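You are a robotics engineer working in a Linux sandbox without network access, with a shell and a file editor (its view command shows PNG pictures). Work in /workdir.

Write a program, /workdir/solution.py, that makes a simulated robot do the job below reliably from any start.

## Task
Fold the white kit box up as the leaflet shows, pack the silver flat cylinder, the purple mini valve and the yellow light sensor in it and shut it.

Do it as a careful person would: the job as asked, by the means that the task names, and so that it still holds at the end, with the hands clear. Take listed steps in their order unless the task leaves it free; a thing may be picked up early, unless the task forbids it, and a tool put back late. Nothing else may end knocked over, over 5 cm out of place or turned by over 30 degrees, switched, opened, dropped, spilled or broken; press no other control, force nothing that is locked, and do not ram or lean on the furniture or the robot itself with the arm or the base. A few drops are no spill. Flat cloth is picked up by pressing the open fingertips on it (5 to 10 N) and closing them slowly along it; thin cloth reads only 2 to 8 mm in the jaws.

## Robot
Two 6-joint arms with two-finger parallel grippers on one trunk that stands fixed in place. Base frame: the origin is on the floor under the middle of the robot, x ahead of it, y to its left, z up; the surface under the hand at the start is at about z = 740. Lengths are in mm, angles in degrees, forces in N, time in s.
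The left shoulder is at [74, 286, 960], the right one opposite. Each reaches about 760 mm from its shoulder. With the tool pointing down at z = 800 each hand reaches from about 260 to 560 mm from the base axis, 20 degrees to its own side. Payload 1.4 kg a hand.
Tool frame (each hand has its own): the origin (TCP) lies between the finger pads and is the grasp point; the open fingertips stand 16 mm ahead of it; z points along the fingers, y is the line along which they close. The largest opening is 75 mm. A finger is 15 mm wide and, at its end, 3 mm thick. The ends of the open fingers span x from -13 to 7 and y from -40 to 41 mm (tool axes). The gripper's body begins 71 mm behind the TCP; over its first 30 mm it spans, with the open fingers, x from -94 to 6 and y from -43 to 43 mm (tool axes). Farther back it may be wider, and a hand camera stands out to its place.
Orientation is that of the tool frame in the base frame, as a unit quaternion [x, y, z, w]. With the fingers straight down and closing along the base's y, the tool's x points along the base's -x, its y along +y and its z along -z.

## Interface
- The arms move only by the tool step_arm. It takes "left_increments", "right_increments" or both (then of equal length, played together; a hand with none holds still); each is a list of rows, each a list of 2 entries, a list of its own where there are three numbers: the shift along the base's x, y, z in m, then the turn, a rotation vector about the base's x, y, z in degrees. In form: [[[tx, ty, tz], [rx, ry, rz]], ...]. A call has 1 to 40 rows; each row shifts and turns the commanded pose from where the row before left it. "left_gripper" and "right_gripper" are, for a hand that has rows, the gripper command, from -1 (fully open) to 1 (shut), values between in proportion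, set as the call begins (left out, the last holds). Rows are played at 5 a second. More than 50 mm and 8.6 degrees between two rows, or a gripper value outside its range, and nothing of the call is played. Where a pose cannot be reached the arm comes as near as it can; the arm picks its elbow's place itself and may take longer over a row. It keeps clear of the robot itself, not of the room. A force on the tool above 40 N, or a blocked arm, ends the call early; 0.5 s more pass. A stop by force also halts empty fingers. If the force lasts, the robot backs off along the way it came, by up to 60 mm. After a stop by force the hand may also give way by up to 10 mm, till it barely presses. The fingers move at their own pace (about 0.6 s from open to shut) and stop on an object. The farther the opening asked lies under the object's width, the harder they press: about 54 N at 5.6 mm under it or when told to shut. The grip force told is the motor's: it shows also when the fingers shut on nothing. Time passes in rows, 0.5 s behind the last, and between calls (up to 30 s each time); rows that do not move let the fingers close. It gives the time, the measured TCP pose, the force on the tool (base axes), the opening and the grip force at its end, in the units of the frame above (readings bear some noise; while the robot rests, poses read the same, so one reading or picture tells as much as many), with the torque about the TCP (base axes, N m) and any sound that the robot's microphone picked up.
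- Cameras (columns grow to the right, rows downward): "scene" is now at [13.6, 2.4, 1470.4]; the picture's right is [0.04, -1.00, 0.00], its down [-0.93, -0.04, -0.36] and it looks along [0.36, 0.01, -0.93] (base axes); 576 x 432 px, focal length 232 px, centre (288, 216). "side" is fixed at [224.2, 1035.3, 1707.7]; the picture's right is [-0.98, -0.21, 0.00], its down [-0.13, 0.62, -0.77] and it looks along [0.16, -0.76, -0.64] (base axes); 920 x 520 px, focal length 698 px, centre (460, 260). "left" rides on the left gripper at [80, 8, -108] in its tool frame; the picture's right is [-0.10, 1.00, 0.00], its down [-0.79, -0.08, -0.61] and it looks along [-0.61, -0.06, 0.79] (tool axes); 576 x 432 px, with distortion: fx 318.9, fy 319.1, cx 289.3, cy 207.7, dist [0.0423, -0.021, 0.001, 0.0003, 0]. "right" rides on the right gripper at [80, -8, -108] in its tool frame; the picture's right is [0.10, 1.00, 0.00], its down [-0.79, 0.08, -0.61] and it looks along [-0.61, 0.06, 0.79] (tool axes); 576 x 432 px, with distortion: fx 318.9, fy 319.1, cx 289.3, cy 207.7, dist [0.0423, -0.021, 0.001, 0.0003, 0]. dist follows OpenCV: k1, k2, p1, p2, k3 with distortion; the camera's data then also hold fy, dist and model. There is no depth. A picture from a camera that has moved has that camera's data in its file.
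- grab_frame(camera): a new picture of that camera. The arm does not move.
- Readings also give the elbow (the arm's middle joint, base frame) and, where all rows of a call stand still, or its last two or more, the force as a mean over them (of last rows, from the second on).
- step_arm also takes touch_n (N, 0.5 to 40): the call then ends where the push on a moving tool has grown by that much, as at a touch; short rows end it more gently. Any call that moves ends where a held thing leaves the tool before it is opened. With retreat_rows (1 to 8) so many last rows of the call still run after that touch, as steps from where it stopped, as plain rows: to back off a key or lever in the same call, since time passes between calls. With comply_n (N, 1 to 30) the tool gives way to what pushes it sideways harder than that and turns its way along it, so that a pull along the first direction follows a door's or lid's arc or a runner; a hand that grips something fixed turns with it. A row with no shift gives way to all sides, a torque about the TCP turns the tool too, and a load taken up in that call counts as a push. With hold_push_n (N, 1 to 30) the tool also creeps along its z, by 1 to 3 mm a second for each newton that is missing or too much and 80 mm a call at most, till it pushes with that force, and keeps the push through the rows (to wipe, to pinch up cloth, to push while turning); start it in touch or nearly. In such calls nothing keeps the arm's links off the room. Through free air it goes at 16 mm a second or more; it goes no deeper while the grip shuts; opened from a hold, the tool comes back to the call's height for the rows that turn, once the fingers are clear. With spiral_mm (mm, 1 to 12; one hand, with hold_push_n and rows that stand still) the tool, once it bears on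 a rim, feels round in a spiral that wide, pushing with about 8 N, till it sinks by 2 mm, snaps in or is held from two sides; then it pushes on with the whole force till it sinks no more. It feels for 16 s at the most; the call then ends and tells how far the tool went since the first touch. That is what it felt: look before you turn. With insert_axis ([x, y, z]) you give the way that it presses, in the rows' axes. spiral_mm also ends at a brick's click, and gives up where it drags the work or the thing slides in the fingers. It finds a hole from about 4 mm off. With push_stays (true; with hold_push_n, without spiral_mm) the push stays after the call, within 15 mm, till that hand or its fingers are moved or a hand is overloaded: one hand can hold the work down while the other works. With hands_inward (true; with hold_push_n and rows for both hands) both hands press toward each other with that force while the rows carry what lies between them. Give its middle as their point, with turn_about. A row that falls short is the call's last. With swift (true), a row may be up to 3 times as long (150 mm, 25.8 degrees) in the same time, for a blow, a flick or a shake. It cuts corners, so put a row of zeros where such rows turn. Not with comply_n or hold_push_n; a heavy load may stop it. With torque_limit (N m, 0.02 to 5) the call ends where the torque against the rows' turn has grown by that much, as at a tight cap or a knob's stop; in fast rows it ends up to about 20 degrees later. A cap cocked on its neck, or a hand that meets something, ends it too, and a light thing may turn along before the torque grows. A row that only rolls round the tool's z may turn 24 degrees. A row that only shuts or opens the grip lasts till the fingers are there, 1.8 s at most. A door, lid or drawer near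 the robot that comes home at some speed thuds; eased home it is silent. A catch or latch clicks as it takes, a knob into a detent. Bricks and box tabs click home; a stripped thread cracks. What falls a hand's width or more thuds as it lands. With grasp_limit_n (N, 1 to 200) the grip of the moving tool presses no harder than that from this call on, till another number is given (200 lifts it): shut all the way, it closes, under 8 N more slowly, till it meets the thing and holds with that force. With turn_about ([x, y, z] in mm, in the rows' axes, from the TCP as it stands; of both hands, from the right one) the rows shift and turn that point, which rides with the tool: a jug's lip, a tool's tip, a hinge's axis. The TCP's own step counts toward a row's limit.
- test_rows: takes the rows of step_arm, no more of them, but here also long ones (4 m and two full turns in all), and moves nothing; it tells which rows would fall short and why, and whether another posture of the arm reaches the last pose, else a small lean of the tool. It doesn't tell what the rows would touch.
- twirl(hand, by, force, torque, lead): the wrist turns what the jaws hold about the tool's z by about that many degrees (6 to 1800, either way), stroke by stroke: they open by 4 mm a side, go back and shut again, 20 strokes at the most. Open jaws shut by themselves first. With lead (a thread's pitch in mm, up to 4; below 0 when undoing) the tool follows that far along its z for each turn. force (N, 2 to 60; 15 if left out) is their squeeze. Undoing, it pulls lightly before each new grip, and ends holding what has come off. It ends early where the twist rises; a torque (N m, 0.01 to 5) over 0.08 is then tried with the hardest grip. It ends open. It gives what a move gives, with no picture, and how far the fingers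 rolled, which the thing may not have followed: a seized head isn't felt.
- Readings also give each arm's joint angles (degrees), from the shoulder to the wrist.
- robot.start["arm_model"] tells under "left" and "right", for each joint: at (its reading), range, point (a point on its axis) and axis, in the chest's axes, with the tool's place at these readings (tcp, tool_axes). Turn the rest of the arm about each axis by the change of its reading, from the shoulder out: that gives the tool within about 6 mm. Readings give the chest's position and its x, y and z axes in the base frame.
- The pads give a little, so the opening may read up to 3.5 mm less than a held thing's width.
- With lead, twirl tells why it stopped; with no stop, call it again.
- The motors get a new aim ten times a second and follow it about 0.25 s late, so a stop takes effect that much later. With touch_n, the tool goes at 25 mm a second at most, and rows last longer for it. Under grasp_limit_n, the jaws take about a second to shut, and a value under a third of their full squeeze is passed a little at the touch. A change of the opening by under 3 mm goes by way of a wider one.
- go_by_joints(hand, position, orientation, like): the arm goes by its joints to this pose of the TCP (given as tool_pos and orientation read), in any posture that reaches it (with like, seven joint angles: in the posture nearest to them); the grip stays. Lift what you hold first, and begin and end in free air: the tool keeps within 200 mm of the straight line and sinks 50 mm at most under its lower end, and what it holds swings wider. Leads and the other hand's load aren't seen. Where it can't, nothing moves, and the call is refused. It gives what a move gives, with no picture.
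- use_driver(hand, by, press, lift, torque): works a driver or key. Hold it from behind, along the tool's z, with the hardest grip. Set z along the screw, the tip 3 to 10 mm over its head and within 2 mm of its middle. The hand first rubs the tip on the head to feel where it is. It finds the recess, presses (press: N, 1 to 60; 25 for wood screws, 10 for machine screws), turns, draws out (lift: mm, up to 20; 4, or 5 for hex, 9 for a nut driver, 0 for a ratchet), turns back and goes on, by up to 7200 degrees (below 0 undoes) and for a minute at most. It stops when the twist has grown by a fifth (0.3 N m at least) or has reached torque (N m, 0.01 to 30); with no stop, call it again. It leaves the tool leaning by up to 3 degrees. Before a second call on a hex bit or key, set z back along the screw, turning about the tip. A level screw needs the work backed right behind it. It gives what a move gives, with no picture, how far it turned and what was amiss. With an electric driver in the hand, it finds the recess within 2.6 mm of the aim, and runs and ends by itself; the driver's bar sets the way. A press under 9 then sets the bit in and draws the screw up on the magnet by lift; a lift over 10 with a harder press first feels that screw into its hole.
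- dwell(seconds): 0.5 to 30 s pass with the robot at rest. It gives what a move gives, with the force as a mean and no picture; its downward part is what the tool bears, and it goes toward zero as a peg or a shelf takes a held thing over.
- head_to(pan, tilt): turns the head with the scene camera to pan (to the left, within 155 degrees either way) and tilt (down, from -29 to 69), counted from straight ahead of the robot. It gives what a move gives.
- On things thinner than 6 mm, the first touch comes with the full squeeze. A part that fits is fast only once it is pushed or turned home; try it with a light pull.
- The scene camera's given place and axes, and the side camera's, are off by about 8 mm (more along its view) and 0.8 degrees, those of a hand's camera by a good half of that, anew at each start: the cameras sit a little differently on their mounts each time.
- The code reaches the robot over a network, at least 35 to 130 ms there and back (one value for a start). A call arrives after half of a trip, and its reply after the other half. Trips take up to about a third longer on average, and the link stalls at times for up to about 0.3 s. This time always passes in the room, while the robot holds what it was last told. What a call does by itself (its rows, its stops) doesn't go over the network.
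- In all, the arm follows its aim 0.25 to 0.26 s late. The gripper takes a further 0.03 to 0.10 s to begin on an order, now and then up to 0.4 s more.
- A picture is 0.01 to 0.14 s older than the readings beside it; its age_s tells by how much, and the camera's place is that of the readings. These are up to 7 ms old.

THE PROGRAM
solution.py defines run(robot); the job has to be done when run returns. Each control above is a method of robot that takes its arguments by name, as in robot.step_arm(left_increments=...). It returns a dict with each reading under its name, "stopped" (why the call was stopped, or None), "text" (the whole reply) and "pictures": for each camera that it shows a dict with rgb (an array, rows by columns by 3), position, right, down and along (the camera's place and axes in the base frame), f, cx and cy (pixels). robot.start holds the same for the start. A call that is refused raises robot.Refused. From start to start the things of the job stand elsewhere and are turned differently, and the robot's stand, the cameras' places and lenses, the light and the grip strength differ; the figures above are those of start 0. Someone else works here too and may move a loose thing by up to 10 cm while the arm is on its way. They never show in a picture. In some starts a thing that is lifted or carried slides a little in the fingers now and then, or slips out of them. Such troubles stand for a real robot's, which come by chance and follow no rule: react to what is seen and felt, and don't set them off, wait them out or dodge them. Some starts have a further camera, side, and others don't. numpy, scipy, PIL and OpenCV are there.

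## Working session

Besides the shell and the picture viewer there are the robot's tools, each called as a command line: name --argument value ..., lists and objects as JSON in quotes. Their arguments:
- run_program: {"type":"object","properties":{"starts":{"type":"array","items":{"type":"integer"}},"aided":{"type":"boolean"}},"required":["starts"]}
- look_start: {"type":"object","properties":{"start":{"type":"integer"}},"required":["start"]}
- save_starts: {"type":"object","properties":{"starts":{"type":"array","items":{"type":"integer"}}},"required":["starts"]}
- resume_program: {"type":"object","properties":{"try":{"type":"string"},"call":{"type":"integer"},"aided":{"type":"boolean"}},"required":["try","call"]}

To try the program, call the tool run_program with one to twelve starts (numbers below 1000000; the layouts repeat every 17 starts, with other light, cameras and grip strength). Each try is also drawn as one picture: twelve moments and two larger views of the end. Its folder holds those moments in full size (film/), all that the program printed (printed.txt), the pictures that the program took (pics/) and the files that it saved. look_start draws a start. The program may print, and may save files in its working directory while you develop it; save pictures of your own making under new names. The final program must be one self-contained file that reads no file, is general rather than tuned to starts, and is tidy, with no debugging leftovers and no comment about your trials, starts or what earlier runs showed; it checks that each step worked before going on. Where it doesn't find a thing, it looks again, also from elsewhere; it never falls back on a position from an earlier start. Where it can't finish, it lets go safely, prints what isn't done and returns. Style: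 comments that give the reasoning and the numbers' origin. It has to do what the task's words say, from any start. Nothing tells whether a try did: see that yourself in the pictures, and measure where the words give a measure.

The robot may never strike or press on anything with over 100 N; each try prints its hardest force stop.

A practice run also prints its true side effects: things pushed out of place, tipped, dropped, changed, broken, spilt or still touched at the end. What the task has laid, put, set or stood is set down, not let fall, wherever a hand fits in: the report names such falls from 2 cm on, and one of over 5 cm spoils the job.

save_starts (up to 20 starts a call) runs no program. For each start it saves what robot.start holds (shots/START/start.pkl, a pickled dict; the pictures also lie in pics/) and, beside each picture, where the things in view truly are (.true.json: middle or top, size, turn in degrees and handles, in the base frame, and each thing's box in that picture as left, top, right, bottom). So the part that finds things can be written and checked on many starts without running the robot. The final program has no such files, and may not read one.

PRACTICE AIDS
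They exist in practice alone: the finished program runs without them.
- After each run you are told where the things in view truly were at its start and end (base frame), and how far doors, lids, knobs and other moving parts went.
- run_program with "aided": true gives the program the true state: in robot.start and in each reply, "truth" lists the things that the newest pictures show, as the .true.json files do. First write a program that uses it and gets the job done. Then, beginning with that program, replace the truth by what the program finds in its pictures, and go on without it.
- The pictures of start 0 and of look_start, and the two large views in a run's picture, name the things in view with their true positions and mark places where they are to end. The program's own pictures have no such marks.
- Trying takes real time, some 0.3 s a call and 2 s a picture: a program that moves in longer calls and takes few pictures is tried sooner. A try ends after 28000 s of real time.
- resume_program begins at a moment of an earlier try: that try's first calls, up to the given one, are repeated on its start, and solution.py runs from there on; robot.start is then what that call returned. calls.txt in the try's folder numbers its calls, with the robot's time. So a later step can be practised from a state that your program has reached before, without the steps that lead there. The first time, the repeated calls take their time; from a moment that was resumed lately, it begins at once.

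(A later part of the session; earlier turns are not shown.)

run_program --starts '[17,18,19,20,21,22,23,24,25,27,31,33]' --aided true

```text
start 17: the program ran to its end; ended at 965 s after 395 calls; force stops 3, the hardest at 40 N; side effects: none; picture: runs/063_start17/film.png
truly, at the start (base frame, mm): white kit box middle [336.0, -121.0, 741.0], turned -1.0 degrees; silver flat cylinder middle [525.0, 406.0, 749.0], turned 67.0 degrees; white kit box inside top [336.0, -119.0, 743.0], turned -1.0 degrees; purple mini valve middle [571.0, -339.0, 749.0], turned -53.0 degrees; yellow light sensor middle [548.0, -484.0, 749.0], turned 134.0 degrees; white kit box left back ear middle [223.0, -14.0, 741.0], turned to 0.0 degrees (shut 90.0, open 0.0); white kit box left lid wing middle [234.0, 90.0, 741.0], turned to 0.0 degrees (shut 90.0, open 0.0); white kit box back wall middle [338.0, -15.0, 741.0], turned to -0.0 degrees (shut 90.0, open 0.0); white kit box lid middle [340.0, 85.0, 741.0], turned to 0.0 degrees (shut 90.0, open 0.0); white kit box left side middle [221.0, -119.0, 741.0], turned to 0.0 degrees (shut 90.0, open 0.0); white kit box inner wall middle [334.0, -281.0, 741.0], turned to 0.0 degrees (shut 90.0, open 0.0); white kit box wall top middle [334.0, -254.0, 741.0], turned to -0.0 degrees (shut 90.0, open 0.0); white kit box front wall middle [335.0, -227.0, 741.0], turned to -0.0 degrees (shut 90.0, open 0.0); white kit box left front ear middle [219.0, -227.0, 741.0], turned to -0.0 degrees (shut 90.0, open 0.0); white kit box lid flap middle [341.0, 181.0, 741.0], turned to 0.0 degrees (shut 90.0, open 0.0); white kit box right lid wing middle [445.0, 87.0, 741.0], turned to 0.0 degrees (shut 90.0, open 0.0)
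truly, at the end (base frame, mm): white kit box middle [411.0, -103.0, 741.0], turned 16.0 degrees; silver flat cylinder middle [525.0, 406.0, 749.0], turned 67.0 degrees; white kit box inside top [410.0, -102.0, 743.0], turned 16.0 degrees; purple mini valve middle [571.0, -339.0, 749.0], turned -53.0 degrees; yellow light sensor middle [548.0, -484.0, 749.0], turned 134.0 degrees
truly, parts that move: white kit box left back ear turns from 90 (shut) to 0 (open) degrees: 0 at the start, -22.2 to 155.4 on the way, 91 at the end; white kit box left lid wing turns from 90 (shut) to 0 (open) degrees: 0 at the start, 0 to 5 on the way, 0.9 at the end; white kit box back wall turns from 90 (shut) to 0 (open) degrees: -0 at the start, -1.1 to 12.8 on the way, -0 at the end; white kit box lid turns from 90 (shut) to 0 (open) degrees: 0 at the start, -0.6 to 4.5 on the way, 4.5 at the end; white kit box left side turns from 90 (shut) to 0 (open) degrees: 0 at the start, 0 to 144.1 on the way, 88.7 at the end; white kit box inner wall turns from 90 (shut) to 0 (open) degrees: 0 at the start, 0 to 110.2 on the way, 98.5 at the end; white kit box wall top turns from 90 (shut) to 0 (open) degrees: -0 at the start, -0.2 to 98.1 on the way, 80.5 at the end; white kit box front wall turns from 90 (shut) to 0 (open) degrees: -0 at the start, -0 to 90.7 on the way, 89.5 at the end

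start 18: the program ran to its end; ended at 392 s after 151 calls; force stops 0; side effects: none; picture: runs/063_start18/film.png
truly, at the start (base frame, mm): white kit box middle [361.0, -165.0, 741.0], turned 17.0 degrees; silver flat cylinder middle [340.0, 213.0, 749.0], turned -105.0 degrees; white kit box inside top [361.0, -163.0, 743.0], turned 17.0 degrees; purple mini valve middle [221.0, -440.0, 749.0], turned -33.0 degrees; yellow light sensor middle [432.0, -480.0, 749.0], turned 3.0 degrees; white kit box lid middle [302.0, 33.0, 741.0], turned to 0.0 degrees (shut 90.0, open 0.0); white kit box left lid wing middle [200.0, 5.0, 741.0], turned to 0.0 degrees (shut 90.0, open 0.0); white kit box back wall middle [331.0, -63.0, 741.0], turned to -0.0 degrees (shut 90.0, open 0.0); white kit box left back ear middle [220.0, -97.0, 741.0], turned to 0.0 degrees (shut 90.0, open 0.0); white kit box lid flap middle [274.0, 125.0, 741.0], turned to 0.0 degrees (shut 90.0, open 0.0); white kit box right lid wing middle [402.0, 66.0, 741.0], turned to 0.0 degrees (shut 90.0, open 0.0); white kit box right back ear middle [441.0, -30.0, 741.0], turned to 0.0 degrees (shut 90.0, open 0.0); white kit box left front ear middle [282.0, -301.0, 741.0], turned to -0.0 degrees (shut 90.0, open 0.0); white kit box left side middle [251.0, -198.0, 741.0], turned to 0.0 degrees (shut 90.0, open 0.0); white kit box right side middle [472.0, -131.0, 741.0], turned to 0.0 degrees (shut 90.0, open 0.0); white kit box wall top middle [400.0, -292.0, 741.0], turned to -0.0 degrees (shut 90.0, open 0.0)
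truly, at the end (base frame, mm): white kit box middle [386.0, -54.0, 742.0], turned 1.0 degrees; silver flat cylinder middle [329.0, 384.0, 749.0], turned 18.0 degrees; white kit box inside top [385.0, -52.0, 743.0], turned 1.0 degrees; purple mini valve middle [221.0, -440.0, 749.0], turned -33.0 degrees; yellow light sensor middle [432.0, -480.0, 749.0], turned 3.0 degrees
truly, parts that move: white kit box lid turns from 90 (shut) to 0 (open) degrees: 0 at the start, 0 to 0 on the way, -0 at the end; white kit box left lid wing turns from 90 (shut) to 0 (open) degrees: 0 at the start, 0 to 0.1 on the way, 0.1 at the end; white kit box back wall turns from 90 (shut) to 0 (open) degrees: -0 at the start, -0 to -0 on the way, 0 at the end; white kit box left back ear turns from 90 (shut) to 0 (open) degrees: 0 at the start, 0 to 0.1 on the way, 0.1 at the end; white kit box lid flap turns from 90 (shut) to 0 (open) degrees: 0 at the start, -0.1 to 0 on the way, -0 at the end; white kit box right lid wing turns from 90 (shut) to 0 (open) degrees: 0 at the start, 0 to 0.1 on the way, 0.1 at the end; white kit box right back ear turns from 90 (shut) to 0 (open) degrees: 0 at the start, 0 to 0.1 on the way, 0.1 at the end; white kit box left front ear turns from 90 (shut) to 0 (open) degrees: -0 at the start, -0 to 0.2 on the way, 0.1 at the end

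start 19: the program ran to its end; ended at 406 s after 166 calls; force stops 0; side effects: none; picture: runs/063_start19/film.png
truly, at the start (base frame, mm): white kit box middle [390.0, -73.0, 741.0], turned -13.0 degrees; silver flat cylinder middle [456.0, 459.0, 749.0], turned -155.0 degrees; white kit box inside top [390.0, -72.0, 743.0], turned -13.0 degrees; purple mini valve middle [542.0, -310.0, 749.0], turned 167.0 degrees; yellow light sensor middle [410.0, -438.0, 749.0], turned -159.0 degrees; white kit box left back ear middle [301.0, 55.0, 741.0], turned to 0.0 degrees (shut 90.0, open 0.0); white kit box left side middle [277.0, -47.0, 741.0], turned to 0.0 degrees (shut 90.0, open 0.0); white kit box inner wall middle [353.0, -229.0, 741.0], turned to 0.0 degrees (shut 90.0, open 0.0); white kit box wall top middle [359.0, -203.0, 741.0], turned to -0.0 degrees (shut 90.0, open 0.0); white kit box front wall middle [366.0, -176.0, 741.0], turned to -0.0 degrees (shut 90.0, open 0.0); white kit box left lid wing middle [335.0, 154.0, 741.0], turned to 0.0 degrees (shut 90.0, open 0.0); white kit box back wall middle [414.0, 30.0, 741.0], turned to -0.0 degrees (shut 90.0, open 0.0); white kit box right front ear middle [478.0, -204.0, 741.0], turned to -0.0 degrees (shut 90.0, open 0.0); white kit box left front ear middle [253.0, -152.0, 741.0], turned to -0.0 degrees (shut 90.0, open 0.0); white kit box lid middle [437.0, 127.0, 741.0], turned to 0.0 degrees (shut 90.0, open 0.0); white kit box right side middle [502.0, -100.0, 741.0], turned to 0.0 degrees (shut 90.0, open 0.0)
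truly, at the end (base frame, mm): white kit box middle [392.0, -62.0, 741.0], turned 1.0 degrees; silver flat cylinder middle [456.0, 459.0, 749.0], turned -155.0 degrees; white kit box inside top [392.0, -60.0, 743.0], turned 1.0 degrees; purple mini valve middle [462.0, -356.0, 749.0], turned 174.0 degrees; yellow light sensor middle [410.0, -438.0, 749.0], turned -159.0 degrees
truly, parts that move: white kit box left back ear turns from 90 (shut) to 0 (open) degrees: 0 at the start, 0 to 0.1 on the way, 0.1 at the end; white kit box left side turns from 90 (shut) to 0 (open) degrees: 0 at the start, 0 to 1.3 on the way, 1.3 at the end; white kit box inner wall turns from 90 (shut) to 0 (open) degrees: 0 at the start, 0 to 0.3 on the way, 0.1 at the end; white kit box wall top turns from 90 (shut) to 0 (open) degrees: -0 at the start, -0.2 to -0 on the way, -0.2 at the end; white kit box front wall turns from 90 (shut) to 0 (open) degrees: -0 at the start, -0 to 0.4 on the way, 0.4 at the end; white kit box left lid wing turns from 90 (shut) to 0 (open) degrees: 0 at the start, 0 to 0.1 on the way, 0.1 at the end; white kit box back wall turns from 90 (shut) to 0 (open) degrees: -0 at the start, -0 to 0.3 on the way, 0.2 at the end; white kit box right front ear turns from 90 (shut) to 0 (open) degrees: -0 at the start, -0 to -0 on the way, 0 at the end

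start 20: the program ran to its end; ended at 1005 s after 428 calls; force stops 4, the hardest at 40 N; side effects: none; picture: runs/063_start20/film.png
truly, at the start (base frame, mm): white kit box middle [457.0, -3.0, 741.0], turned -20.0 degrees; silver flat cylinder middle [665.0, 311.0, 749.0], turned 170.0 degrees; white kit box inside top [458.0, -2.0, 743.0], turned -20.0 degrees; purple mini valve middle [536.0, -342.0, 749.0], turned -178.0 degrees; yellow light sensor middle [480.0, -275.0, 749.0], turned -21.0 degrees; white kit box inner wall middle [402.0, -154.0, 741.0], turned to 0.0 degrees (shut 90.0, open 0.0); white kit box wall top middle [412.0, -128.0, 741.0], turned to -0.0 degrees (shut 90.0, open 0.0); white kit box front wall middle [421.0, -103.0, 741.0], turned to -0.0 degrees (shut 90.0, open 0.0); white kit box left front ear middle [312.0, -64.0, 741.0], turned to -0.0 degrees (shut 90.0, open 0.0); white kit box left lid wing middle [430.0, 230.0, 741.0], turned to 0.0 degrees (shut 90.0, open 0.0); white kit box right front ear middle [529.0, -144.0, 741.0], turned to -0.0 degrees (shut 90.0, open 0.0); white kit box left side middle [349.0, 37.0, 741.0], turned to 0.0 degrees (shut 90.0, open 0.0); white kit box left back ear middle [385.0, 135.0, 741.0], turned to 0.0 degrees (shut 90.0, open 0.0); white kit box lid flap middle [561.0, 281.0, 741.0], turned to 0.0 degrees (shut 90.0, open 0.0); white kit box right side middle [566.0, -43.0, 741.0], turned to 0.0 degrees (shut 90.0, open 0.0); white kit box lid middle [528.0, 190.0, 741.0], turned to 0.0 degrees (shut 90.0, open 0.0)
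truly, at the end (base frame, mm): white kit box middle [408.0, -97.0, 742.0], turned 17.0 degrees; silver flat cylinder middle [665.0, 311.0, 749.0], turned 170.0 degrees; white kit box inside top [408.0, -95.0, 743.0], turned 17.0 degrees; purple mini valve middle [536.0, -342.0, 749.0], turned -178.0 degrees; yellow light sensor middle [445.0, -355.0, 749.0], turned -8.0 degrees
truly, parts that move: white kit box inner wall turns from 90 (shut) to 0 (open) degrees: 0 at the start, -0.2 to 109.6 on the way, 98.5 at the end; white kit box wall top turns from 90 (shut) to 0 (open) degrees: -0 at the start, -0.1 to 98.3 on the way, 80.6 at the end; white kit box front wall turns from 90 (shut) to 0 (open) degrees: -0 at the start, -0.1 to 90.7 on the way, 89.5 at the end; white kit box left front ear turns from 90 (shut) to 0 (open) degrees: -0 at the start, -27.1 to 154.5 on the way, 89.6 at the end; white kit box left lid wing turns from 90 (shut) to 0 (open) degrees: 0 at the start, 0 to 0.2 on the way, 0.1 at the end; white kit box right front ear turns from 90 (shut) to 0 (open) degrees: -0 at the start, -13.1 to 154.5 on the way, 89.6 at the end; white kit box left side turns from 90 (shut) to 0 (open) degrees: 0 at the start, -0.7 to 145.8 on the way, 88.7 at the end; white kit box left back ear turns from 90 (shut) to 0 (open) degrees: 0 at the start, -27.1 to 155.7 on the way, 91.1 at the end

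start 21: the program ran to its end; ended at 1391 s after 570 calls; force stops 0; side effects: none; picture: runs/063_start21/film.png
truly, at the start (base frame, mm): white kit box middle [324.0, -35.0, 741.0], turned -157.0 degrees; silver flat cylinder middle [293.0, 281.0, 749.0], turned -16.0 degrees; white kit box inside top [325.0, -37.0, 743.0], turned -157.0 degrees; purple mini valve middle [448.0, -438.0, 749.0], turned -86.0 degrees; yellow light sensor middle [474.0, -546.0, 749.0], turned -90.0 degrees; white kit box front wall middle [283.0, 62.0, 741.0], turned to -0.0 degrees (shut 90.0, open 0.0); white kit box wall top middle [272.0, 87.0, 741.0], turned to -0.0 degrees (shut 90.0, open 0.0); white kit box inner wall middle [261.0, 112.0, 741.0], turned to 0.0 degrees (shut 90.0, open 0.0); white kit box right front ear middle [176.0, 18.0, 741.0], turned to -0.0 degrees (shut 90.0, open 0.0); white kit box right side middle [218.0, -81.0, 741.0], turned to 0.0 degrees (shut 90.0, open 0.0); white kit box left front ear middle [388.0, 109.0, 741.0], turned to -0.0 degrees (shut 90.0, open 0.0); white kit box left side middle [431.0, 11.0, 741.0], turned to 0.0 degrees (shut 90.0, open 0.0); white kit box back wall middle [366.0, -132.0, 741.0], turned to -0.0 degrees (shut 90.0, open 0.0); white kit box right lid wing middle [311.0, -269.0, 741.0], turned to 0.0 degrees (shut 90.0, open 0.0); white kit box right back ear middle [260.0, -178.0, 741.0], turned to 0.0 degrees (shut 90.0, open 0.0); white kit box lid middle [406.0, -225.0, 741.0], turned to 0.0 degrees (shut 90.0, open 0.0)
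truly, at the end (base frame, mm): white kit box middle [411.0, 100.0, 741.0], turned 163.0 degrees; silver flat cylinder middle [451.0, 89.0, 752.0], turned -108.0 degrees; white kit box inside top [411.0, 99.0, 743.0], turned 163.0 degrees; purple mini valve middle [368.0, 112.0, 752.0], turned 73.0 degrees; yellow light sensor middle [403.0, 94.0, 752.0], turned 79.0 degrees
truly, parts that move: white kit box front wall turns from 90 (shut) to 0 (open) degrees: -0 at the start, -0 to 90.7 on the way, 89.5 at the end; white kit box wall top turns from 90 (shut) to 0 (open) degrees: -0 at the start, -0.2 to 98.1 on the way, 80.6 at the end; white kit box inner wall turns from 90 (shut) to 0 (open) degrees: 0 at the start, 0 to 110.3 on the way, 98.4 at the end; white kit box right front ear turns from 90 (shut) to 0 (open) degrees: -0 at the start, -27.4 to 155 on the way, 89.6 at the end; white kit box right side turns from 90 (shut) to 0 (open) degrees: 0 at the start, 0 to 145.9 on the way, 89.7 at the end; white kit box left front ear turns from 90 (shut) to 0 (open) degrees: -0 at the start, -16.2 to 155.1 on the way, 89.6 at the end; white kit box left side turns from 90 (shut) to 0 (open) degrees: 0 at the start, 0 to 141.9 on the way, 89.7 at the end; white kit box back wall turns from 90 (shut) to 0 (open) degrees: -0 at the start, -1 to 90.6 on the way, 87.5 at the end

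start 22: the program ran to its end; ended at 1301 s after 528 calls; force stops 0; side effects: none; picture: runs/063_start22/film.png
truly, at the start (base frame, mm): white kit box middle [493.0, -190.0, 741.0], turned -17.0 degrees; silver flat cylinder middle [338.0, 274.0, 749.0], turned -35.0 degrees; white kit box inside top [493.0, -188.0, 743.0], turned -17.0 degrees; purple mini valve middle [569.0, -447.0, 749.0], turned -62.0 degrees; yellow light sensor middle [373.0, -406.0, 749.0], turned -100.0 degrees; white kit box left back ear middle [412.0, -56.0, 741.0], turned to 0.0 degrees (shut 90.0, open 0.0); white kit box left lid wing middle [452.0, 41.0, 741.0], turned to 0.0 degrees (shut 90.0, open 0.0); white kit box inner wall middle [447.0, -343.0, 741.0], turned to 0.0 degrees (shut 90.0, open 0.0); white kit box left front ear middle [351.0, -260.0, 741.0], turned to -0.0 degrees (shut 90.0, open 0.0); white kit box wall top middle [455.0, -318.0, 741.0], turned to -0.0 degrees (shut 90.0, open 0.0); white kit box front wall middle [463.0, -291.0, 741.0], turned to -0.0 degrees (shut 90.0, open 0.0); white kit box left side middle [382.0, -157.0, 741.0], turned to 0.0 degrees (shut 90.0, open 0.0); white kit box back wall middle [523.0, -89.0, 741.0], turned to -0.0 degrees (shut 90.0, open 0.0); white kit box lid middle [552.0, 8.0, 741.0], turned to 0.0 degrees (shut 90.0, open 0.0); white kit box right front ear middle [573.0, -326.0, 741.0], turned to -0.0 degrees (shut 90.0, open 0.0); white kit box lid flap middle [579.0, 100.0, 741.0], turned to 0.0 degrees (shut 90.0, open 0.0)
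truly, at the end (base frame, mm): white kit box middle [409.0, -97.0, 741.0], turned 17.0 degrees; silver flat cylinder middle [366.0, -105.0, 752.0], turned -73.0 degrees; white kit box inside top [409.0, -95.0, 743.0], turned 17.0 degrees; purple mini valve middle [450.0, -85.0, 752.0], turned 108.0 degrees; yellow light sensor middle [414.0, -105.0, 752.0], turned -78.0 degrees
truly, parts that move: white kit box left back ear turns from 90 (shut) to 0 (open) degrees: 0 at the start, -28.1 to 154.7 on the way, 89.8 at the end; white kit box left lid wing turns from 90 (shut) to 0 (open) degrees: 0 at the start, 0 to 150.3 on the way, 89.3 at the end; white kit box inner wall turns from 90 (shut) to 0 (open) degrees: 0 at the start, -0.2 to 109.8 on the way, 98.9 at the end; white kit box left front ear turns from 90 (shut) to 0 (open) degrees: -0 at the start, -28.2 to 155.6 on the way, 89.6 at the end; white kit box wall top turns from 90 (shut) to 0 (open) degrees: -0 at the start, -0.1 to 97.7 on the way, 80.2 at the end; white kit box front wall turns from 90 (shut) to 0 (open) degrees: -0 at the start, -0.1 to 90.6 on the way, 89.5 at the end; white kit box left side turns from 90 (shut) to 0 (open) degrees: 0 at the start, 0 to 146.8 on the way, 89.5 at the end; white kit box back wall turns from 90 (shut) to 0 (open) degrees: -0 at the start, -0.9 to 90.6 on the way, 87.6 at the end

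start 23: the program ran to its end; ended at 960 s after 390 calls; force stops 3, the hardest at 40 N; side effects: none; picture: runs/063_start23/film.png
truly, at the start (base frame, mm): white kit box middle [300.0, -13.0, 741.0], turned -24.0 degrees; silver flat cylinder middle [227.0, 378.0, 749.0], turned -116.0 degrees; white kit box inside top [301.0, -11.0, 743.0], turned -24.0 degrees; purple mini valve middle [503.0, -236.0, 749.0], turned -118.0 degrees; yellow light sensor middle [327.0, -366.0, 749.0], turned 58.0 degrees; white kit box back wall middle [343.0, 84.0, 741.0], turned to -0.0 degrees (shut 90.0, open 0.0); white kit box left back ear middle [238.0, 130.0, 741.0], turned to 0.0 degrees (shut 90.0, open 0.0); white kit box lid middle [384.0, 175.0, 741.0], turned to 0.0 degrees (shut 90.0, open 0.0); white kit box left lid wing middle [289.0, 221.0, 741.0], turned to 0.0 degrees (shut 90.0, open 0.0); white kit box right back ear middle [449.0, 36.0, 741.0], turned to 0.0 degrees (shut 90.0, open 0.0); white kit box left side middle [195.0, 34.0, 741.0], turned to 0.0 degrees (shut 90.0, open 0.0); white kit box right lid wing middle [482.0, 135.0, 741.0], turned to 0.0 degrees (shut 90.0, open 0.0); white kit box right side middle [406.0, -60.0, 741.0], turned to 0.0 degrees (shut 90.0, open 0.0); white kit box inner wall middle [235.0, -159.0, 741.0], turned to 0.0 degrees (shut 90.0, open 0.0); white kit box wall top middle [246.0, -135.0, 741.0], turned to -0.0 degrees (shut 90.0, open 0.0); white kit box front wall middle [257.0, -110.0, 741.0], turned to -0.0 degrees (shut 90.0, open 0.0)
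truly, at the end (base frame, mm): white kit box middle [414.0, -98.0, 742.0], turned 17.0 degrees; silver flat cylinder middle [227.0, 378.0, 749.0], turned -116.0 degrees; white kit box inside top [414.0, -96.0, 743.0], turned 17.0 degrees; purple mini valve middle [470.0, -347.0, 749.0], turned 171.0 degrees; yellow light sensor middle [327.0, -366.0, 749.0], turned 58.0 degrees
truly, parts that move: white kit box back wall turns from 90 (shut) to 0 (open) degrees: -0 at the start, -0.4 to 12.4 on the way, -0 at the end; white kit box left back ear turns from 90 (shut) to 0 (open) degrees: 0 at the start, -27.9 to 154.9 on the way, 90.5 at the end; white kit box lid turns from 90 (shut) to 0 (open) degrees: 0 at the start, -0.3 to 4.1 on the way, 4.1 at the end; white kit box left lid wing turns from 90 (shut) to 0 (open) degrees: 0 at the start, 0 to 4.2 on the way, 0.9 at the end; white kit box right back ear turns from 90 (shut) to 0 (open) degrees: 0 at the start, -16 to 154.9 on the way, 90.5 at the end; white kit box left side turns from 90 (shut) to 0 (open) degrees: 0 at the start, 0 to 146.2 on the way, 88.7 at the end; white kit box right lid wing turns from 90 (shut) to 0 (open) degrees: 0 at the start, 0 to 3.9 on the way, 1 at the end; white kit box right side turns from 90 (shut) to 0 (open) degrees: 0 at the start, 0 to 141.9 on the way, 88.7 at the end

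start 24: the program ran to its end; ended at 1269 s after 519 calls; force stops 0; side effects: none; picture: runs/063_start24/film.png
truly, at the start (base frame, mm): white kit box middle [324.0, -52.0, 741.0], turned 33.0 degrees; silver flat cylinder middle [463.0, 328.0, 749.0], turned -22.0 degrees; white kit box inside top [323.0, -51.0, 743.0], turned 33.0 degrees; purple mini valve middle [412.0, -339.0, 749.0], turned 96.0 degrees; yellow light sensor middle [331.0, -421.0, 749.0], turned 110.0 degrees; white kit box back wall middle [267.0, 37.0, 741.0], turned to -0.0 degrees (shut 90.0, open 0.0); white kit box lid middle [213.0, 121.0, 741.0], turned to -0.0 degrees (shut 90.0, open 0.0); white kit box right back ear middle [365.0, 99.0, 741.0], turned to 0.0 degrees (shut 90.0, open 0.0); white kit box right lid wing middle [300.0, 181.0, 741.0], turned to 0.0 degrees (shut 90.0, open 0.0); white kit box left back ear middle [170.0, -26.0, 741.0], turned to 0.0 degrees (shut 90.0, open 0.0); white kit box left lid wing middle [122.0, 67.0, 741.0], turned to 0.0 degrees (shut 90.0, open 0.0); white kit box right side middle [422.0, 10.0, 741.0], turned to 0.0 degrees (shut 90.0, open 0.0); white kit box left side middle [227.0, -115.0, 741.0], turned to 0.0 degrees (shut 90.0, open 0.0); white kit box lid flap middle [161.0, 202.0, 741.0], turned to 0.0 degrees (shut 90.0, open 0.0); white kit box left front ear middle [285.0, -205.0, 741.0], turned to -0.0 degrees (shut 90.0, open 0.0); white kit box inner wall middle [411.0, -187.0, 741.0], turned to -0.0 degrees (shut 90.0, open 0.0)
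truly, at the end (base frame, mm): white kit box middle [400.0, -101.0, 741.0], turned 18.0 degrees; silver flat cylinder middle [358.0, -128.0, 752.0], turned -71.0 degrees; white kit box inside top [399.0, -100.0, 743.0], turned 18.0 degrees; purple mini valve middle [442.0, -89.0, 752.0], turned 108.0 degrees; yellow light sensor middle [407.0, -105.0, 752.0], turned -74.0 degrees
truly, parts that move: white kit box back wall turns from 90 (shut) to 0 (open) degrees: -0 at the start, -1 to 90.6 on the way, 87.6 at the end; white kit box lid turns from 90 (shut) to 0 (open) degrees: -0 at the start, -0.4 to 94.9 on the way, 94.9 at the end; white kit box right back ear turns from 90 (shut) to 0 (open) degrees: 0 at the start, -15.2 to 155 on the way, 89.8 at the end; white kit box right lid wing turns from 90 (shut) to 0 (open) degrees: 0 at the start, -0.5 to 151.2 on the way, 90 at the end; white kit box left back ear turns from 90 (shut) to 0 (open) degrees: 0 at the start, -30.5 to 155.4 on the way, 89.8 at the end; white kit box left lid wing turns from 90 (shut) to 0 (open) degrees: 0 at the start, 0 to 150.6 on the way, 89.6 at the end; white kit box right side turns from 90 (shut) to 0 (open) degrees: 0 at the start, 0 to 141.8 on the way, 89.7 at the end; white kit box left side turns from 90 (shut) to 0 (open) degrees: 0 at the start, 0 to 147.3 on the way, 89.7 at the end

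start 25: the program ran to its end; ended at 401 s after 163 calls; force stops 0; side effects: none; picture: runs/063_start25/film.png
truly, at the start (base frame, mm): white kit box middle [514.0, 21.0, 741.0], turned 19.0 degrees; silver flat cylinder middle [426.0, 498.0, 749.0], turned 175.0 degrees; white kit box inside top [513.0, 23.0, 743.0], turned 19.0 degrees; purple mini valve middle [614.0, -292.0, 749.0], turned 3.0 degrees; yellow light sensor middle [417.0, -302.0, 749.0], turned 24.0 degrees; white kit box left lid wing middle [346.0, 185.0, 741.0], turned to 0.0 degrees (shut 90.0, open 0.0); white kit box left back ear middle [370.0, 83.0, 741.0], turned to 0.0 degrees (shut 90.0, open 0.0); white kit box lid middle [446.0, 216.0, 741.0], turned to 0.0 degrees (shut 90.0, open 0.0); white kit box left front ear middle [439.0, -118.0, 741.0], turned to -0.0 degrees (shut 90.0, open 0.0); white kit box back wall middle [479.0, 121.0, 741.0], turned to -0.0 degrees (shut 90.0, open 0.0); white kit box left side middle [404.0, -17.0, 741.0], turned to 0.0 degrees (shut 90.0, open 0.0); white kit box lid flap middle [415.0, 307.0, 741.0], turned to 0.0 degrees (shut 90.0, open 0.0); white kit box right lid wing middle [545.0, 253.0, 741.0], turned to 0.0 degrees (shut 90.0, open 0.0); white kit box right back ear middle [588.0, 158.0, 741.0], turned to 0.0 degrees (shut 90.0, open 0.0); white kit box front wall middle [548.0, -79.0, 741.0], turned to -0.0 degrees (shut 90.0, open 0.0); white kit box wall top middle [557.0, -105.0, 741.0], turned to -0.0 degrees (shut 90.0, open 0.0)
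truly, at the end (base frame, mm): white kit box middle [387.0, -63.0, 741.0], turned 3.0 degrees; silver flat cylinder middle [426.0, 498.0, 749.0], turned 175.0 degrees; white kit box inside top [387.0, -61.0, 743.0], turned 3.0 degrees; purple mini valve middle [614.0, -292.0, 749.0], turned 3.0 degrees; yellow light sensor middle [410.0, -356.0, 749.0], turned -8.0 degrees
truly, parts that move: white kit box left lid wing turns from 90 (shut) to 0 (open) degrees: 0 at the start, 0 to 0.1 on the way, 0.1 at the end; white kit box left back ear turns from 90 (shut) to 0 (open) degrees: 0 at the start, 0 to 0.1 on the way, 0.1 at the end; white kit box lid turns from 90 (shut) to 0 (open) degrees: 0 at the start, -0.3 to 0 on the way, -0.3 at the end; white kit box left front ear turns from 90 (shut) to 0 (open) degrees: -0 at the start, -0 to -0 on the way, 0 at the end; white kit box back wall turns from 90 (shut) to 0 (open) degrees: -0 at the start, -0 to 0.2 on the way, 0.2 at the end; white kit box left side turns from 90 (shut) to 0 (open) degrees: 0 at the start, 0 to 0.5 on the way, 0.1 at the end; white kit box lid flap turns from 90 (shut) to 0 (open) degrees: 0 at the start, -0.1 to 0 on the way, -0 at the end; white kit box right lid wing turns from 90 (shut) to 0 (open) degrees: 0 at the start, 0 to 0.1 on the way, 0.1 at the end

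start 27: the program ran to its end; ended at 1043 s after 455 calls; force stops 0; side effects: none; picture: runs/063_start27/film.png
truly, at the start (base frame, mm): white kit box middle [361.0, -88.0, 741.0], turned 20.0 degrees; silver flat cylinder middle [465.0, 328.0, 749.0], turned -55.0 degrees; white kit box inside top [360.0, -86.0, 743.0], turned 20.0 degrees; purple mini valve middle [432.0, -361.0, 749.0], turned -96.0 degrees; yellow light sensor middle [320.0, -408.0, 749.0], turned 22.0 degrees; white kit box lid middle [290.0, 106.0, 741.0], turned to 0.0 degrees (shut 90.0, open 0.0); white kit box back wall middle [324.0, 12.0, 741.0], turned to -0.0 degrees (shut 90.0, open 0.0); white kit box left lid wing middle [190.0, 73.0, 741.0], turned to 0.0 degrees (shut 90.0, open 0.0); white kit box left back ear middle [216.0, -28.0, 741.0], turned to 0.0 degrees (shut 90.0, open 0.0); white kit box lid flap middle [257.0, 196.0, 741.0], turned to 0.0 degrees (shut 90.0, open 0.0); white kit box right lid wing middle [388.0, 145.0, 741.0], turned to 0.0 degrees (shut 90.0, open 0.0); white kit box right back ear middle [433.0, 51.0, 741.0], turned to 0.0 degrees (shut 90.0, open 0.0); white kit box left side middle [252.0, -127.0, 741.0], turned to 0.0 degrees (shut 90.0, open 0.0); white kit box right side middle [469.0, -48.0, 741.0], turned to 0.0 degrees (shut 90.0, open 0.0); white kit box front wall middle [397.0, -187.0, 741.0], turned to -0.0 degrees (shut 90.0, open 0.0); white kit box left front ear middle [289.0, -228.0, 741.0], turned to -0.0 degrees (shut 90.0, open 0.0)
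truly, at the end (base frame, mm): white kit box middle [407.0, -103.0, 741.0], turned 17.0 degrees; silver flat cylinder middle [485.0, 346.0, 749.0], turned 7.0 degrees; white kit box inside top [407.0, -101.0, 743.0], turned 17.0 degrees; purple mini valve middle [432.0, -361.0, 749.0], turned -96.0 degrees; yellow light sensor middle [320.0, -408.0, 749.0], turned 22.0 degrees
truly, parts that move: white kit box lid turns from 90 (shut) to 0 (open) degrees: 0 at the start, -0.7 to 0.1 on the way, -0.1 at the end; white kit box back wall turns from 90 (shut) to 0 (open) degrees: -0 at the start, -1 to 12.5 on the way, 0 at the end; white kit box left lid wing turns from 90 (shut) to 0 (open) degrees: 0 at the start, 0 to 4.7 on the way, 0.9 at the end; white kit box left back ear turns from 90 (shut) to 0 (open) degrees: 0 at the start, -29.4 to 155.1 on the way, 90.6 at the end; white kit box lid flap turns from 90 (shut) to 0 (open) degrees: 0 at the start, -0.1 to 0 on the way, 0 at the end; white kit box right lid wing turns from 90 (shut) to 0 (open) degrees: 0 at the start, 0 to 2 on the way, 1 at the end; white kit box right back ear turns from 90 (shut) to 0 (open) degrees: 0 at the start, -20.3 to 154.6 on the way, 90.2 at the end; white kit box left side turns from 90 (shut) to 0 (open) degrees: 0 at the start, 0 to 147.1 on the way, 89.2 at the end

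start 31: the program ran to its end; ended at 1037 s after 432 calls; force stops 3, the hardest at 40 N; side effects: none; picture: runs/063_start31/film.png
truly, at the start (base frame, mm): white kit box middle [322.0, -9.0, 741.0], turned -138.0 degrees; silver flat cylinder middle [317.0, 239.0, 749.0], turned -30.0 degrees; white kit box inside top [323.0, -10.0, 743.0], turned -138.0 degrees; purple mini valve middle [470.0, -418.0, 749.0], turned -152.0 degrees; yellow light sensor middle [377.0, -485.0, 749.0], turned -18.0 degrees; white kit box front wall middle [251.0, 70.0, 741.0], turned to -0.0 degrees (shut 90.0, open 0.0); white kit box wall top middle [233.0, 90.0, 741.0], turned to -0.0 degrees (shut 90.0, open 0.0); white kit box inner wall middle [215.0, 110.0, 741.0], turned to 0.0 degrees (shut 90.0, open 0.0); white kit box left front ear middle [335.0, 149.0, 741.0], turned to -0.0 degrees (shut 90.0, open 0.0); white kit box right front ear middle [164.0, -7.0, 741.0], turned to -0.0 degrees (shut 90.0, open 0.0); white kit box left side middle [408.0, 69.0, 741.0], turned to 0.0 degrees (shut 90.0, open 0.0); white kit box right side middle [237.0, -86.0, 741.0], turned to 0.0 degrees (shut 90.0, open 0.0); white kit box back wall middle [393.0, -87.0, 741.0], turned to -0.0 degrees (shut 90.0, open 0.0); white kit box left back ear middle [478.0, -9.0, 741.0], turned to 0.0 degrees (shut 90.0, open 0.0); white kit box right back ear middle [307.0, -164.0, 741.0], turned to 0.0 degrees (shut 90.0, open 0.0); white kit box lid middle [461.0, -161.0, 741.0], turned to 0.0 degrees (shut 90.0, open 0.0)
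truly, at the end (base frame, mm): white kit box middle [406.0, 104.0, 741.0], turned 164.0 degrees; silver flat cylinder middle [329.0, 363.0, 749.0], turned 14.0 degrees; white kit box inside top [406.0, 102.0, 743.0], turned 164.0 degrees; purple mini valve middle [470.0, -418.0, 749.0], turned -152.0 degrees; yellow light sensor middle [377.0, -485.0, 749.0], turned -18.0 degrees
truly, parts that move: white kit box front wall turns from 90 (shut) to 0 (open) degrees: -0 at the start, -0.1 to 90.5 on the way, 89.5 at the end; white kit box wall top turns from 90 (shut) to 0 (open) degrees: -0 at the start, -0.1 to 98.1 on the way, 81.3 at the end; white kit box inner wall turns from 90 (shut) to 0 (open) degrees: 0 at the start, -0.2 to 108.8 on the way, 97.8 at the end; white kit box left front ear turns from 90 (shut) to 0 (open) degrees: -0 at the start, -25.6 to 154.6 on the way, 89.6 at the end; white kit box right front ear turns from 90 (shut) to 0 (open) degrees: -0 at the start, -27.9 to 154.8 on the way, 89.6 at the end; white kit box left side turns from 90 (shut) to 0 (open) degrees: 0 at the start, 0 to 145.3 on the way, 89 at the end; white kit box right side turns from 90 (shut) to 0 (open) degrees: 0 at the start, 0 to 146.4 on the way, 89.2 at the end; white kit box back wall turns from 90 (shut) to 0 (open) degrees: -0 at the start, -1.2 to 11.6 on the way, 0.1 at the end

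start 33: the program ran to its end; ended at 1120 s after 491 calls; force stops 3, the hardest at 40 N; side effects: none; picture: runs/063_start33/film.png
truly, at the start (base frame, mm): white kit box middle [479.0, -164.0, 741.0], turned 7.0 degrees; silver flat cylinder middle [405.0, 323.0, 749.0], turned -18.0 degrees; white kit box inside top [479.0, -163.0, 743.0], turned 7.0 degrees; purple mini valve middle [364.0, -378.0, 749.0], turned 179.0 degrees; yellow light sensor middle [327.0, -501.0, 749.0], turned -94.0 degrees; white kit box left front ear middle [377.0, -285.0, 741.0], turned to -0.0 degrees (shut 90.0, open 0.0); white kit box left lid wing middle [350.0, 31.0, 741.0], turned to 0.0 degrees (shut 90.0, open 0.0); white kit box left back ear middle [352.0, -73.0, 741.0], turned to 0.0 degrees (shut 90.0, open 0.0); white kit box left side middle [364.0, -178.0, 741.0], turned to 0.0 degrees (shut 90.0, open 0.0); white kit box inner wall middle [498.0, -323.0, 741.0], turned to 0.0 degrees (shut 90.0, open 0.0); white kit box wall top middle [494.0, -297.0, 741.0], turned to -0.0 degrees (shut 90.0, open 0.0); white kit box front wall middle [491.0, -269.0, 741.0], turned to -0.0 degrees (shut 90.0, open 0.0); white kit box lid middle [455.0, 40.0, 741.0], turned to 0.0 degrees (shut 90.0, open 0.0); white kit box back wall middle [467.0, -59.0, 741.0], turned to -0.0 degrees (shut 90.0, open 0.0); white kit box lid flap middle [444.0, 136.0, 741.0], turned to 0.0 degrees (shut 90.0, open 0.0); white kit box right front ear middle [606.0, -258.0, 741.0], turned to -0.0 degrees (shut 90.0, open 0.0)
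truly, at the end (base frame, mm): white kit box middle [409.0, -102.0, 741.0], turned 17.0 degrees; silver flat cylinder middle [467.0, 347.0, 749.0], turned 7.0 degrees; white kit box inside top [409.0, -100.0, 743.0], turned 17.0 degrees; purple mini valve middle [371.0, -403.0, 749.0], turned 163.0 degrees; yellow light sensor middle [327.0, -501.0, 749.0], turned -94.0 degrees
truly, parts that move: white kit box left front ear turns from 90 (shut) to 0 (open) degrees: -0 at the start, -26.8 to 155.8 on the way, 89.6 at the end; white kit box left lid wing turns from 90 (shut) to 0 (open) degrees: 0 at the start, 0 to 4.6 on the way, 0.9 at the end; white kit box left back ear turns from 90 (shut) to 0 (open) degrees: 0 at the start, -26.8 to 155.1 on the way, 90.7 at the end; white kit box left side turns from 90 (shut) to 0 (open) degrees: 0 at the start, 0 to 145.7 on the way, 88.8 at the end; white kit box inner wall turns from 90 (shut) to 0 (open) degrees: 0 at the start, -0.1 to 109.1 on the way, 96.3 at the end; white kit box wall top turns from 90 (shut) to 0 (open) degrees: -0 at the start, -0.2 to 98 on the way, 82.7 at the end; white kit box front wall turns from 90 (shut) to 0 (open) degrees: -0 at the start, -0.1 to 90.6 on the way, 89.4 at the end; white kit box lid turns from 90 (shut) to 0 (open) degrees: 0 at the start, -0.4 to 10.8 on the way, 4.7 at the end
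```

```bash
cd /workdir; for s in 21 22 24; do ./sm 063_start$s | cut -c1-230; done
```

```text
== 063_start21
0 begin@0
1 calibrate@8
2 clear_the_way@27 v28(-2,-3,-2) s28(-4,-7,-6) c28(-1,-6,-1) c30(-7,-8,2) FAILED
2 clear_the_way@44 v47(-2,-3,-2) s47(-4,-7,-6) c47(1,0,-2)
3 slide@47 FAILED
3 slide@69
4 calibrate@90
5 loosen_side[-1]@127 |134r side+=0(0) 248/250 |148r [-2,-4,0]side-=12(12) 250/250
6 loosen_side[1]@150 |155r [-2,-4,0]side-=12(12) 233/233 |169r [0,-4,0]side+=11(11) 264/301
7 fold_side[1]@171 |177r side+=11(11) 244/281 |192r [0,-4,0]side+=84(85) 192/242
8 fold_side[-1]@192 |194r side-=15(16) 176/187 |206r side-=86(87) 162/186
9 fold_ear[right, -1]@206 |216r front ear-=-12(-13) side-=86(87) 153/206 |226r [0,-4,-1]front ear-=90(91) side-=86(87) 255/351
10 fold_ear[right, 1]@226 |228r [0,-4,-1]front ear+=-4(-4) side+=85(84) 220/261 |238r front ear+=90(90) side+=85(85) 139/209
11 fold_ear[left, 1]@238 |247l [0,-4,0]back ear+=-4(-4) side+=85(85) 214/232 |256l [0,-4,0]back ear+=90(90) side+=84(85) 146/155
12 fold_ear[left, -1]@256 |258l [0,-4,0]back ear-=-13(-12) side-=87(87) 196/209 |270l back ear-=91(91) side-=87(88) 308/355
13 loosen_front@270 |280r front=-0(0) 216/263 |289r front=11(11) 176/214
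14 raise_front@289 |298r front=41(44) inner=1(1) top=42(40) 189/241
15 roll_front@298 |300r [4,-1,0]front=41(44) inner=1(1) top=42(40) 189/243 FAILED
15 roll_front@323 |326r [-1,-4,-2]front=96(90) inner=99(102) top=80(77) 111/191 click
16 shift_tray@336 |340r [-4,-4,-2] 58/95 |347r  78/130
17 loosen_lid@347 |355l back=4(0) flap=1(0) lid=-5(None) 153/197 |364l [-4,-2,-1]back=5(0) flap=2(1) lid=1(None) 128/193
18 raise_lid@364 |380s [0,-5,0]back=40(43) flap=-22(-21) lid=17(None) 287/451
19 fold_wing[1]@380 |392s [1,-4,0]back=40(42) flap=-19(-21) lid=17(None) wing+=94(None) 285/448
20 fold_wing[-1]@392 |405s back=39(43) flap=-19(-22) lid=16(None) wing-=86(None) 288/432
21 fold_flap@405 |418s back=26(30) flap=59(None) lid=19(14) 388/588
22 pack[purple mini valve]@418 v421(3,-3,-2) v423(0,-4,-2) v440(0,-8,1)
23 pack[yellow light sensor]@440 s443(4,-8,-6) s445(3,-11,0) s460(-1,-1,1)
24 pack[silver flat cylinder]@460 c463(-12,1,-5) c465(-11,-2,-2) c484(2,-7,0)
25 shut@484 |485s [0,-4,0]back=21(29) flap=55(None) lid=23(None) 374/559 |526s [3,-8,0]back=88(None) flap=95(None) lid=82(None) 218/398 FAILED
25 shut@526 |527s [3,-8,0]back=90(None) flap=95(None) lid=84(None) 221/391 |570s [3,-7,0]back=89(None) flap=90(None) lid=95(None) 193/350
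  END 570 {'box': (411, -100, 17, 1), 'cylinder': (451, -89, -72, 12), 'valve': (368, -112, 107, 12), 'sensor': (403, -94, 101, 12)}
== 063_start22
0 begin@0
1 calibrate@5
2 clear_the_way@24 v25(-2,-1,2) s25(0,2,-5) c25(-15,-1,2) c27(-13,11,2) FAILED
2 clear_the_way@40 v43(-2,-1,2) s43(0,2,-5) c43(-16,-7,6)
3 slide@43 FAILED
3 slide@68
4 calibrate@89
5 loosen_overhang@126 |132r side-=1(0) 175/186 |141r side-=17(18) 176/176
6 loosen_side[1]@141 |149r side-=18(18) 223/223 |162r side+=11(11) 287/291
7 fold_side[1]@164 |172r side+=11(11) 263/270 |190r side+=84(84) 195/241
8 fold_side[-1]@190 |192r side-=16(18) 159/182 |204r side-=87(88) 170/209
9 fold_ear[right, -1]@204 |214r front ear-=-12(-13) side-=88(88) 127/171 |224r front ear-=90(91) side-=87(88) 238/341
10 fold_ear[right, 1]@224 |226r front ear+=-0(-1) side+=85(84) 245/269 |238r front ear+=90(90) side+=85(84) 120/165
11 fold_ear[left, 1]@238 |247l back ear+=-1(-1) side+=85(84) 211/237 |259l back ear+=91(90) side+=84(85) 161/177
12 fold_ear[left, -1]@259 |261l back ear-=-13(-13) side-=88(88) 175/182 |273l back ear-=90(90) side-=88(88) 301/352
13 loosen_front@273 |282r front=0(0) 245/269 |292r front=11(11) 207/228
14 raise_front@292 |301r front=42(43) inner=2(1) top=43(42) 188/222
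15 roll_front@301 |303r front=42(43) inner=2(1) top=43(42) 185/220
   309 roll_front:1790 r[-10 -85 30] e[0 0 10] F[0 1 -17] g33 inner=37 NOTE ['stopped in row 4 (right hand): the held thing left the tool; the commanded pose is now the measured one'] FAILED
15 roll_front@324 |328r front=85(90) inner=99(102) top=80(77) 121/151 click
16 shift_tray@335 |340r [-6,-1,-1] 58/87 |347r [-5,-4,-1] 103/133
17 loosen_lid@347 |356l [-6,1,0]back=4(0) flap=1(0) lid=-4(None) 130/182 |365l [-6,0,-1]back=4(0) flap=0(1) lid=2(None) 113/163
18 raise_lid@365 |379s back=42(42) flap=-19(-20) lid=14(None) 318/459
19 fold_wing[1]@379 |390s back=40(41) flap=-17(-21) lid=14(None) wing+=92(None) 306/456
20 fold_wing[-1]@390 |403s back=40(43) flap=-18(-21) lid=13(None) wing-=89(None) 305/477
21 fold_flap@403 |417s back=21(27) flap=52(None) lid=21(13) 373/543
22 pack[purple mini valve]@417 v420(-6,0,2) v422(-4,-4,-1) v442(-2,-0,-3)
23 pack[yellow light sensor]@442 s445(-3,5,-8) s448(-3,5,-2) s464(-6,10,0)
24 pack[silver flat cylinder]@464 c467(-8,-3,6) c469(-10,-2,0) c486(-3,-1,1)
25 shut@486 |489s back=20(None) flap=53(None) lid=20(None) 398/606 |528s [1,-4,0]back=90(None) flap=90(None) lid=90(None) 176/347
  END 528 {'box': (409, -97, 17, 1), 'cylinder': (366, -105, -73, 12), 'valve': (450, -85, 108, 12), 'sensor': (414, -105, -78, 12)}
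== 063_start24
0 begin@0
1 calibrate@5
2 clear_the_way@24 v25(27,-1,3) s25(31,-7,4) c25(4,5,1)
3 slide@25 FAILED
3 slide@47
4 calibrate@69
5 loosen_side[-1]@106 |114r [4,3,0]side+=1(0) 238/240 |129r side-=13(12) 245/245
6 loosen_side[1]@131 |139r side-=12(12) 235/235 |154r [4,1,-1]side+=11(11) 253/287
7 fold_side[1]@156 |164r side+=10(11) 227/263 |182r [5,0,0]side+=85(84) 170/233
8 fold_side[-1]@182 |184r side-=15(16) 166/193 |198r side-=87(88) 186/222
9 fold_ear[right, -1]@198 |209r front ear-=-14(-14) side-=89(88) 132/163 |219r front ear-=90(91) side-=87(88) 239/338
10 fold_ear[right, 1]@219 |221r [4,1,-1]front ear+=-2(-2) side+=85(84) 231/261 |233r front ear+=90(90) side+=85(85) 123/173
11 fold_ear[left, 1]@233 |244l back ear+=-2(-2) side+=85(85) 193/211 |254l back ear+=90(90) side+=84(85) 166/175
12 fold_ear[left, -1]@254 |256l back ear-=-14(-14) side-=87(88) 165/185 |268l back ear-=90(91) side-=88(88) 286/351
13 loosen_front@268 |278r front=0(0) 211/257 |289r front=12(11) 169/218
14 raise_front@289 |298r front=42(43) inner=1(0) top=42(42) 170/205
15 roll_front@298 |300r front=42(43) inner=1(0) top=42(42) 165/200 click
16 shift_tray@321 |325r  85/124 |333r  81/125
17 loosen_lid@333 |339l back=4(0) flap=1(0) lid=-5(None) 130/171 |348l back=2(0) flap=-2(1) lid=4(None) 107/150
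18 raise_lid@348 |362s back=43(42) flap=-18(-20) lid=13(None) 291/448
19 fold_wing[1]@362 |375s back=42(43) flap=-17(-21) lid=13(None) wing+=93(None) 278/451
20 fold_wing[-1]@375 |388s back=40(43) flap=-19(-21) lid=14(None) wing-=90(None) 290/472
21 fold_flap@388 |403s back=25(28) flap=53(None) lid=16(13) 339/536
22 pack[purple mini valve]@403 v406(1,-2,3) v409(2,1,0) v427(0,4,-3)
23 pack[yellow light sensor]@427
   428 pack/locate:1455 r[28 -6 199] e[4 -2 -4] F[-1 1 6] g75 NOTE ['right hand out of reach, approached as far as the arm can: row 9 (row 9: joint 4 at its end (1 is at the shoulder); short by 4.0 mm and 0.0 degrees)']
  Beginning the step anew: an arm fell short of its pose.
   430 let_go:2135 r[27 -6 201] e[0 -1 -14] F[-2 1 10] g75 NOTE ['right hand out of reach, approached as far as the arm can: row 2 (row 2: joint 4 at its end (1 is at the shoulder); short by 5.0 mm and 0.0 degrees)']
  Beginning the step anew: an arm fell short of its pose.
   432 let_go:2135 r[27 -4 206] e[1 1 -11] F[-3 -1 0] g75 NOTE ['right hand out of reach, approached as far as the arm can: row 2 (row 2: joint 4 at its end (1 is at the shoulder); short by 5.0 mm and 0.0 degrees)']
  Beginning the step anew: an arm fell short of its pose.
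23 pack[yellow light sensor]@435 s436(3,-6,4) s438(3,-5,1) s455(-1,12,1)
24 pack[silver flat cylinder]@455 c458(-8,3,1) c460(-7,5,-5) c480(-2,3,2)
25 shut@480 |483s back=25(None) flap=53(None) lid=16(None) 400/630 |519s back=92(None) flap=90(None) lid=90(None) 124/303
  END 519 {'box': (400, -101, 18, 1), 'cylinder': (358, -128, -71, 12), 'valve': (442, -89, 108, 12), 'sensor': (407, -105, -74, 12)}
```

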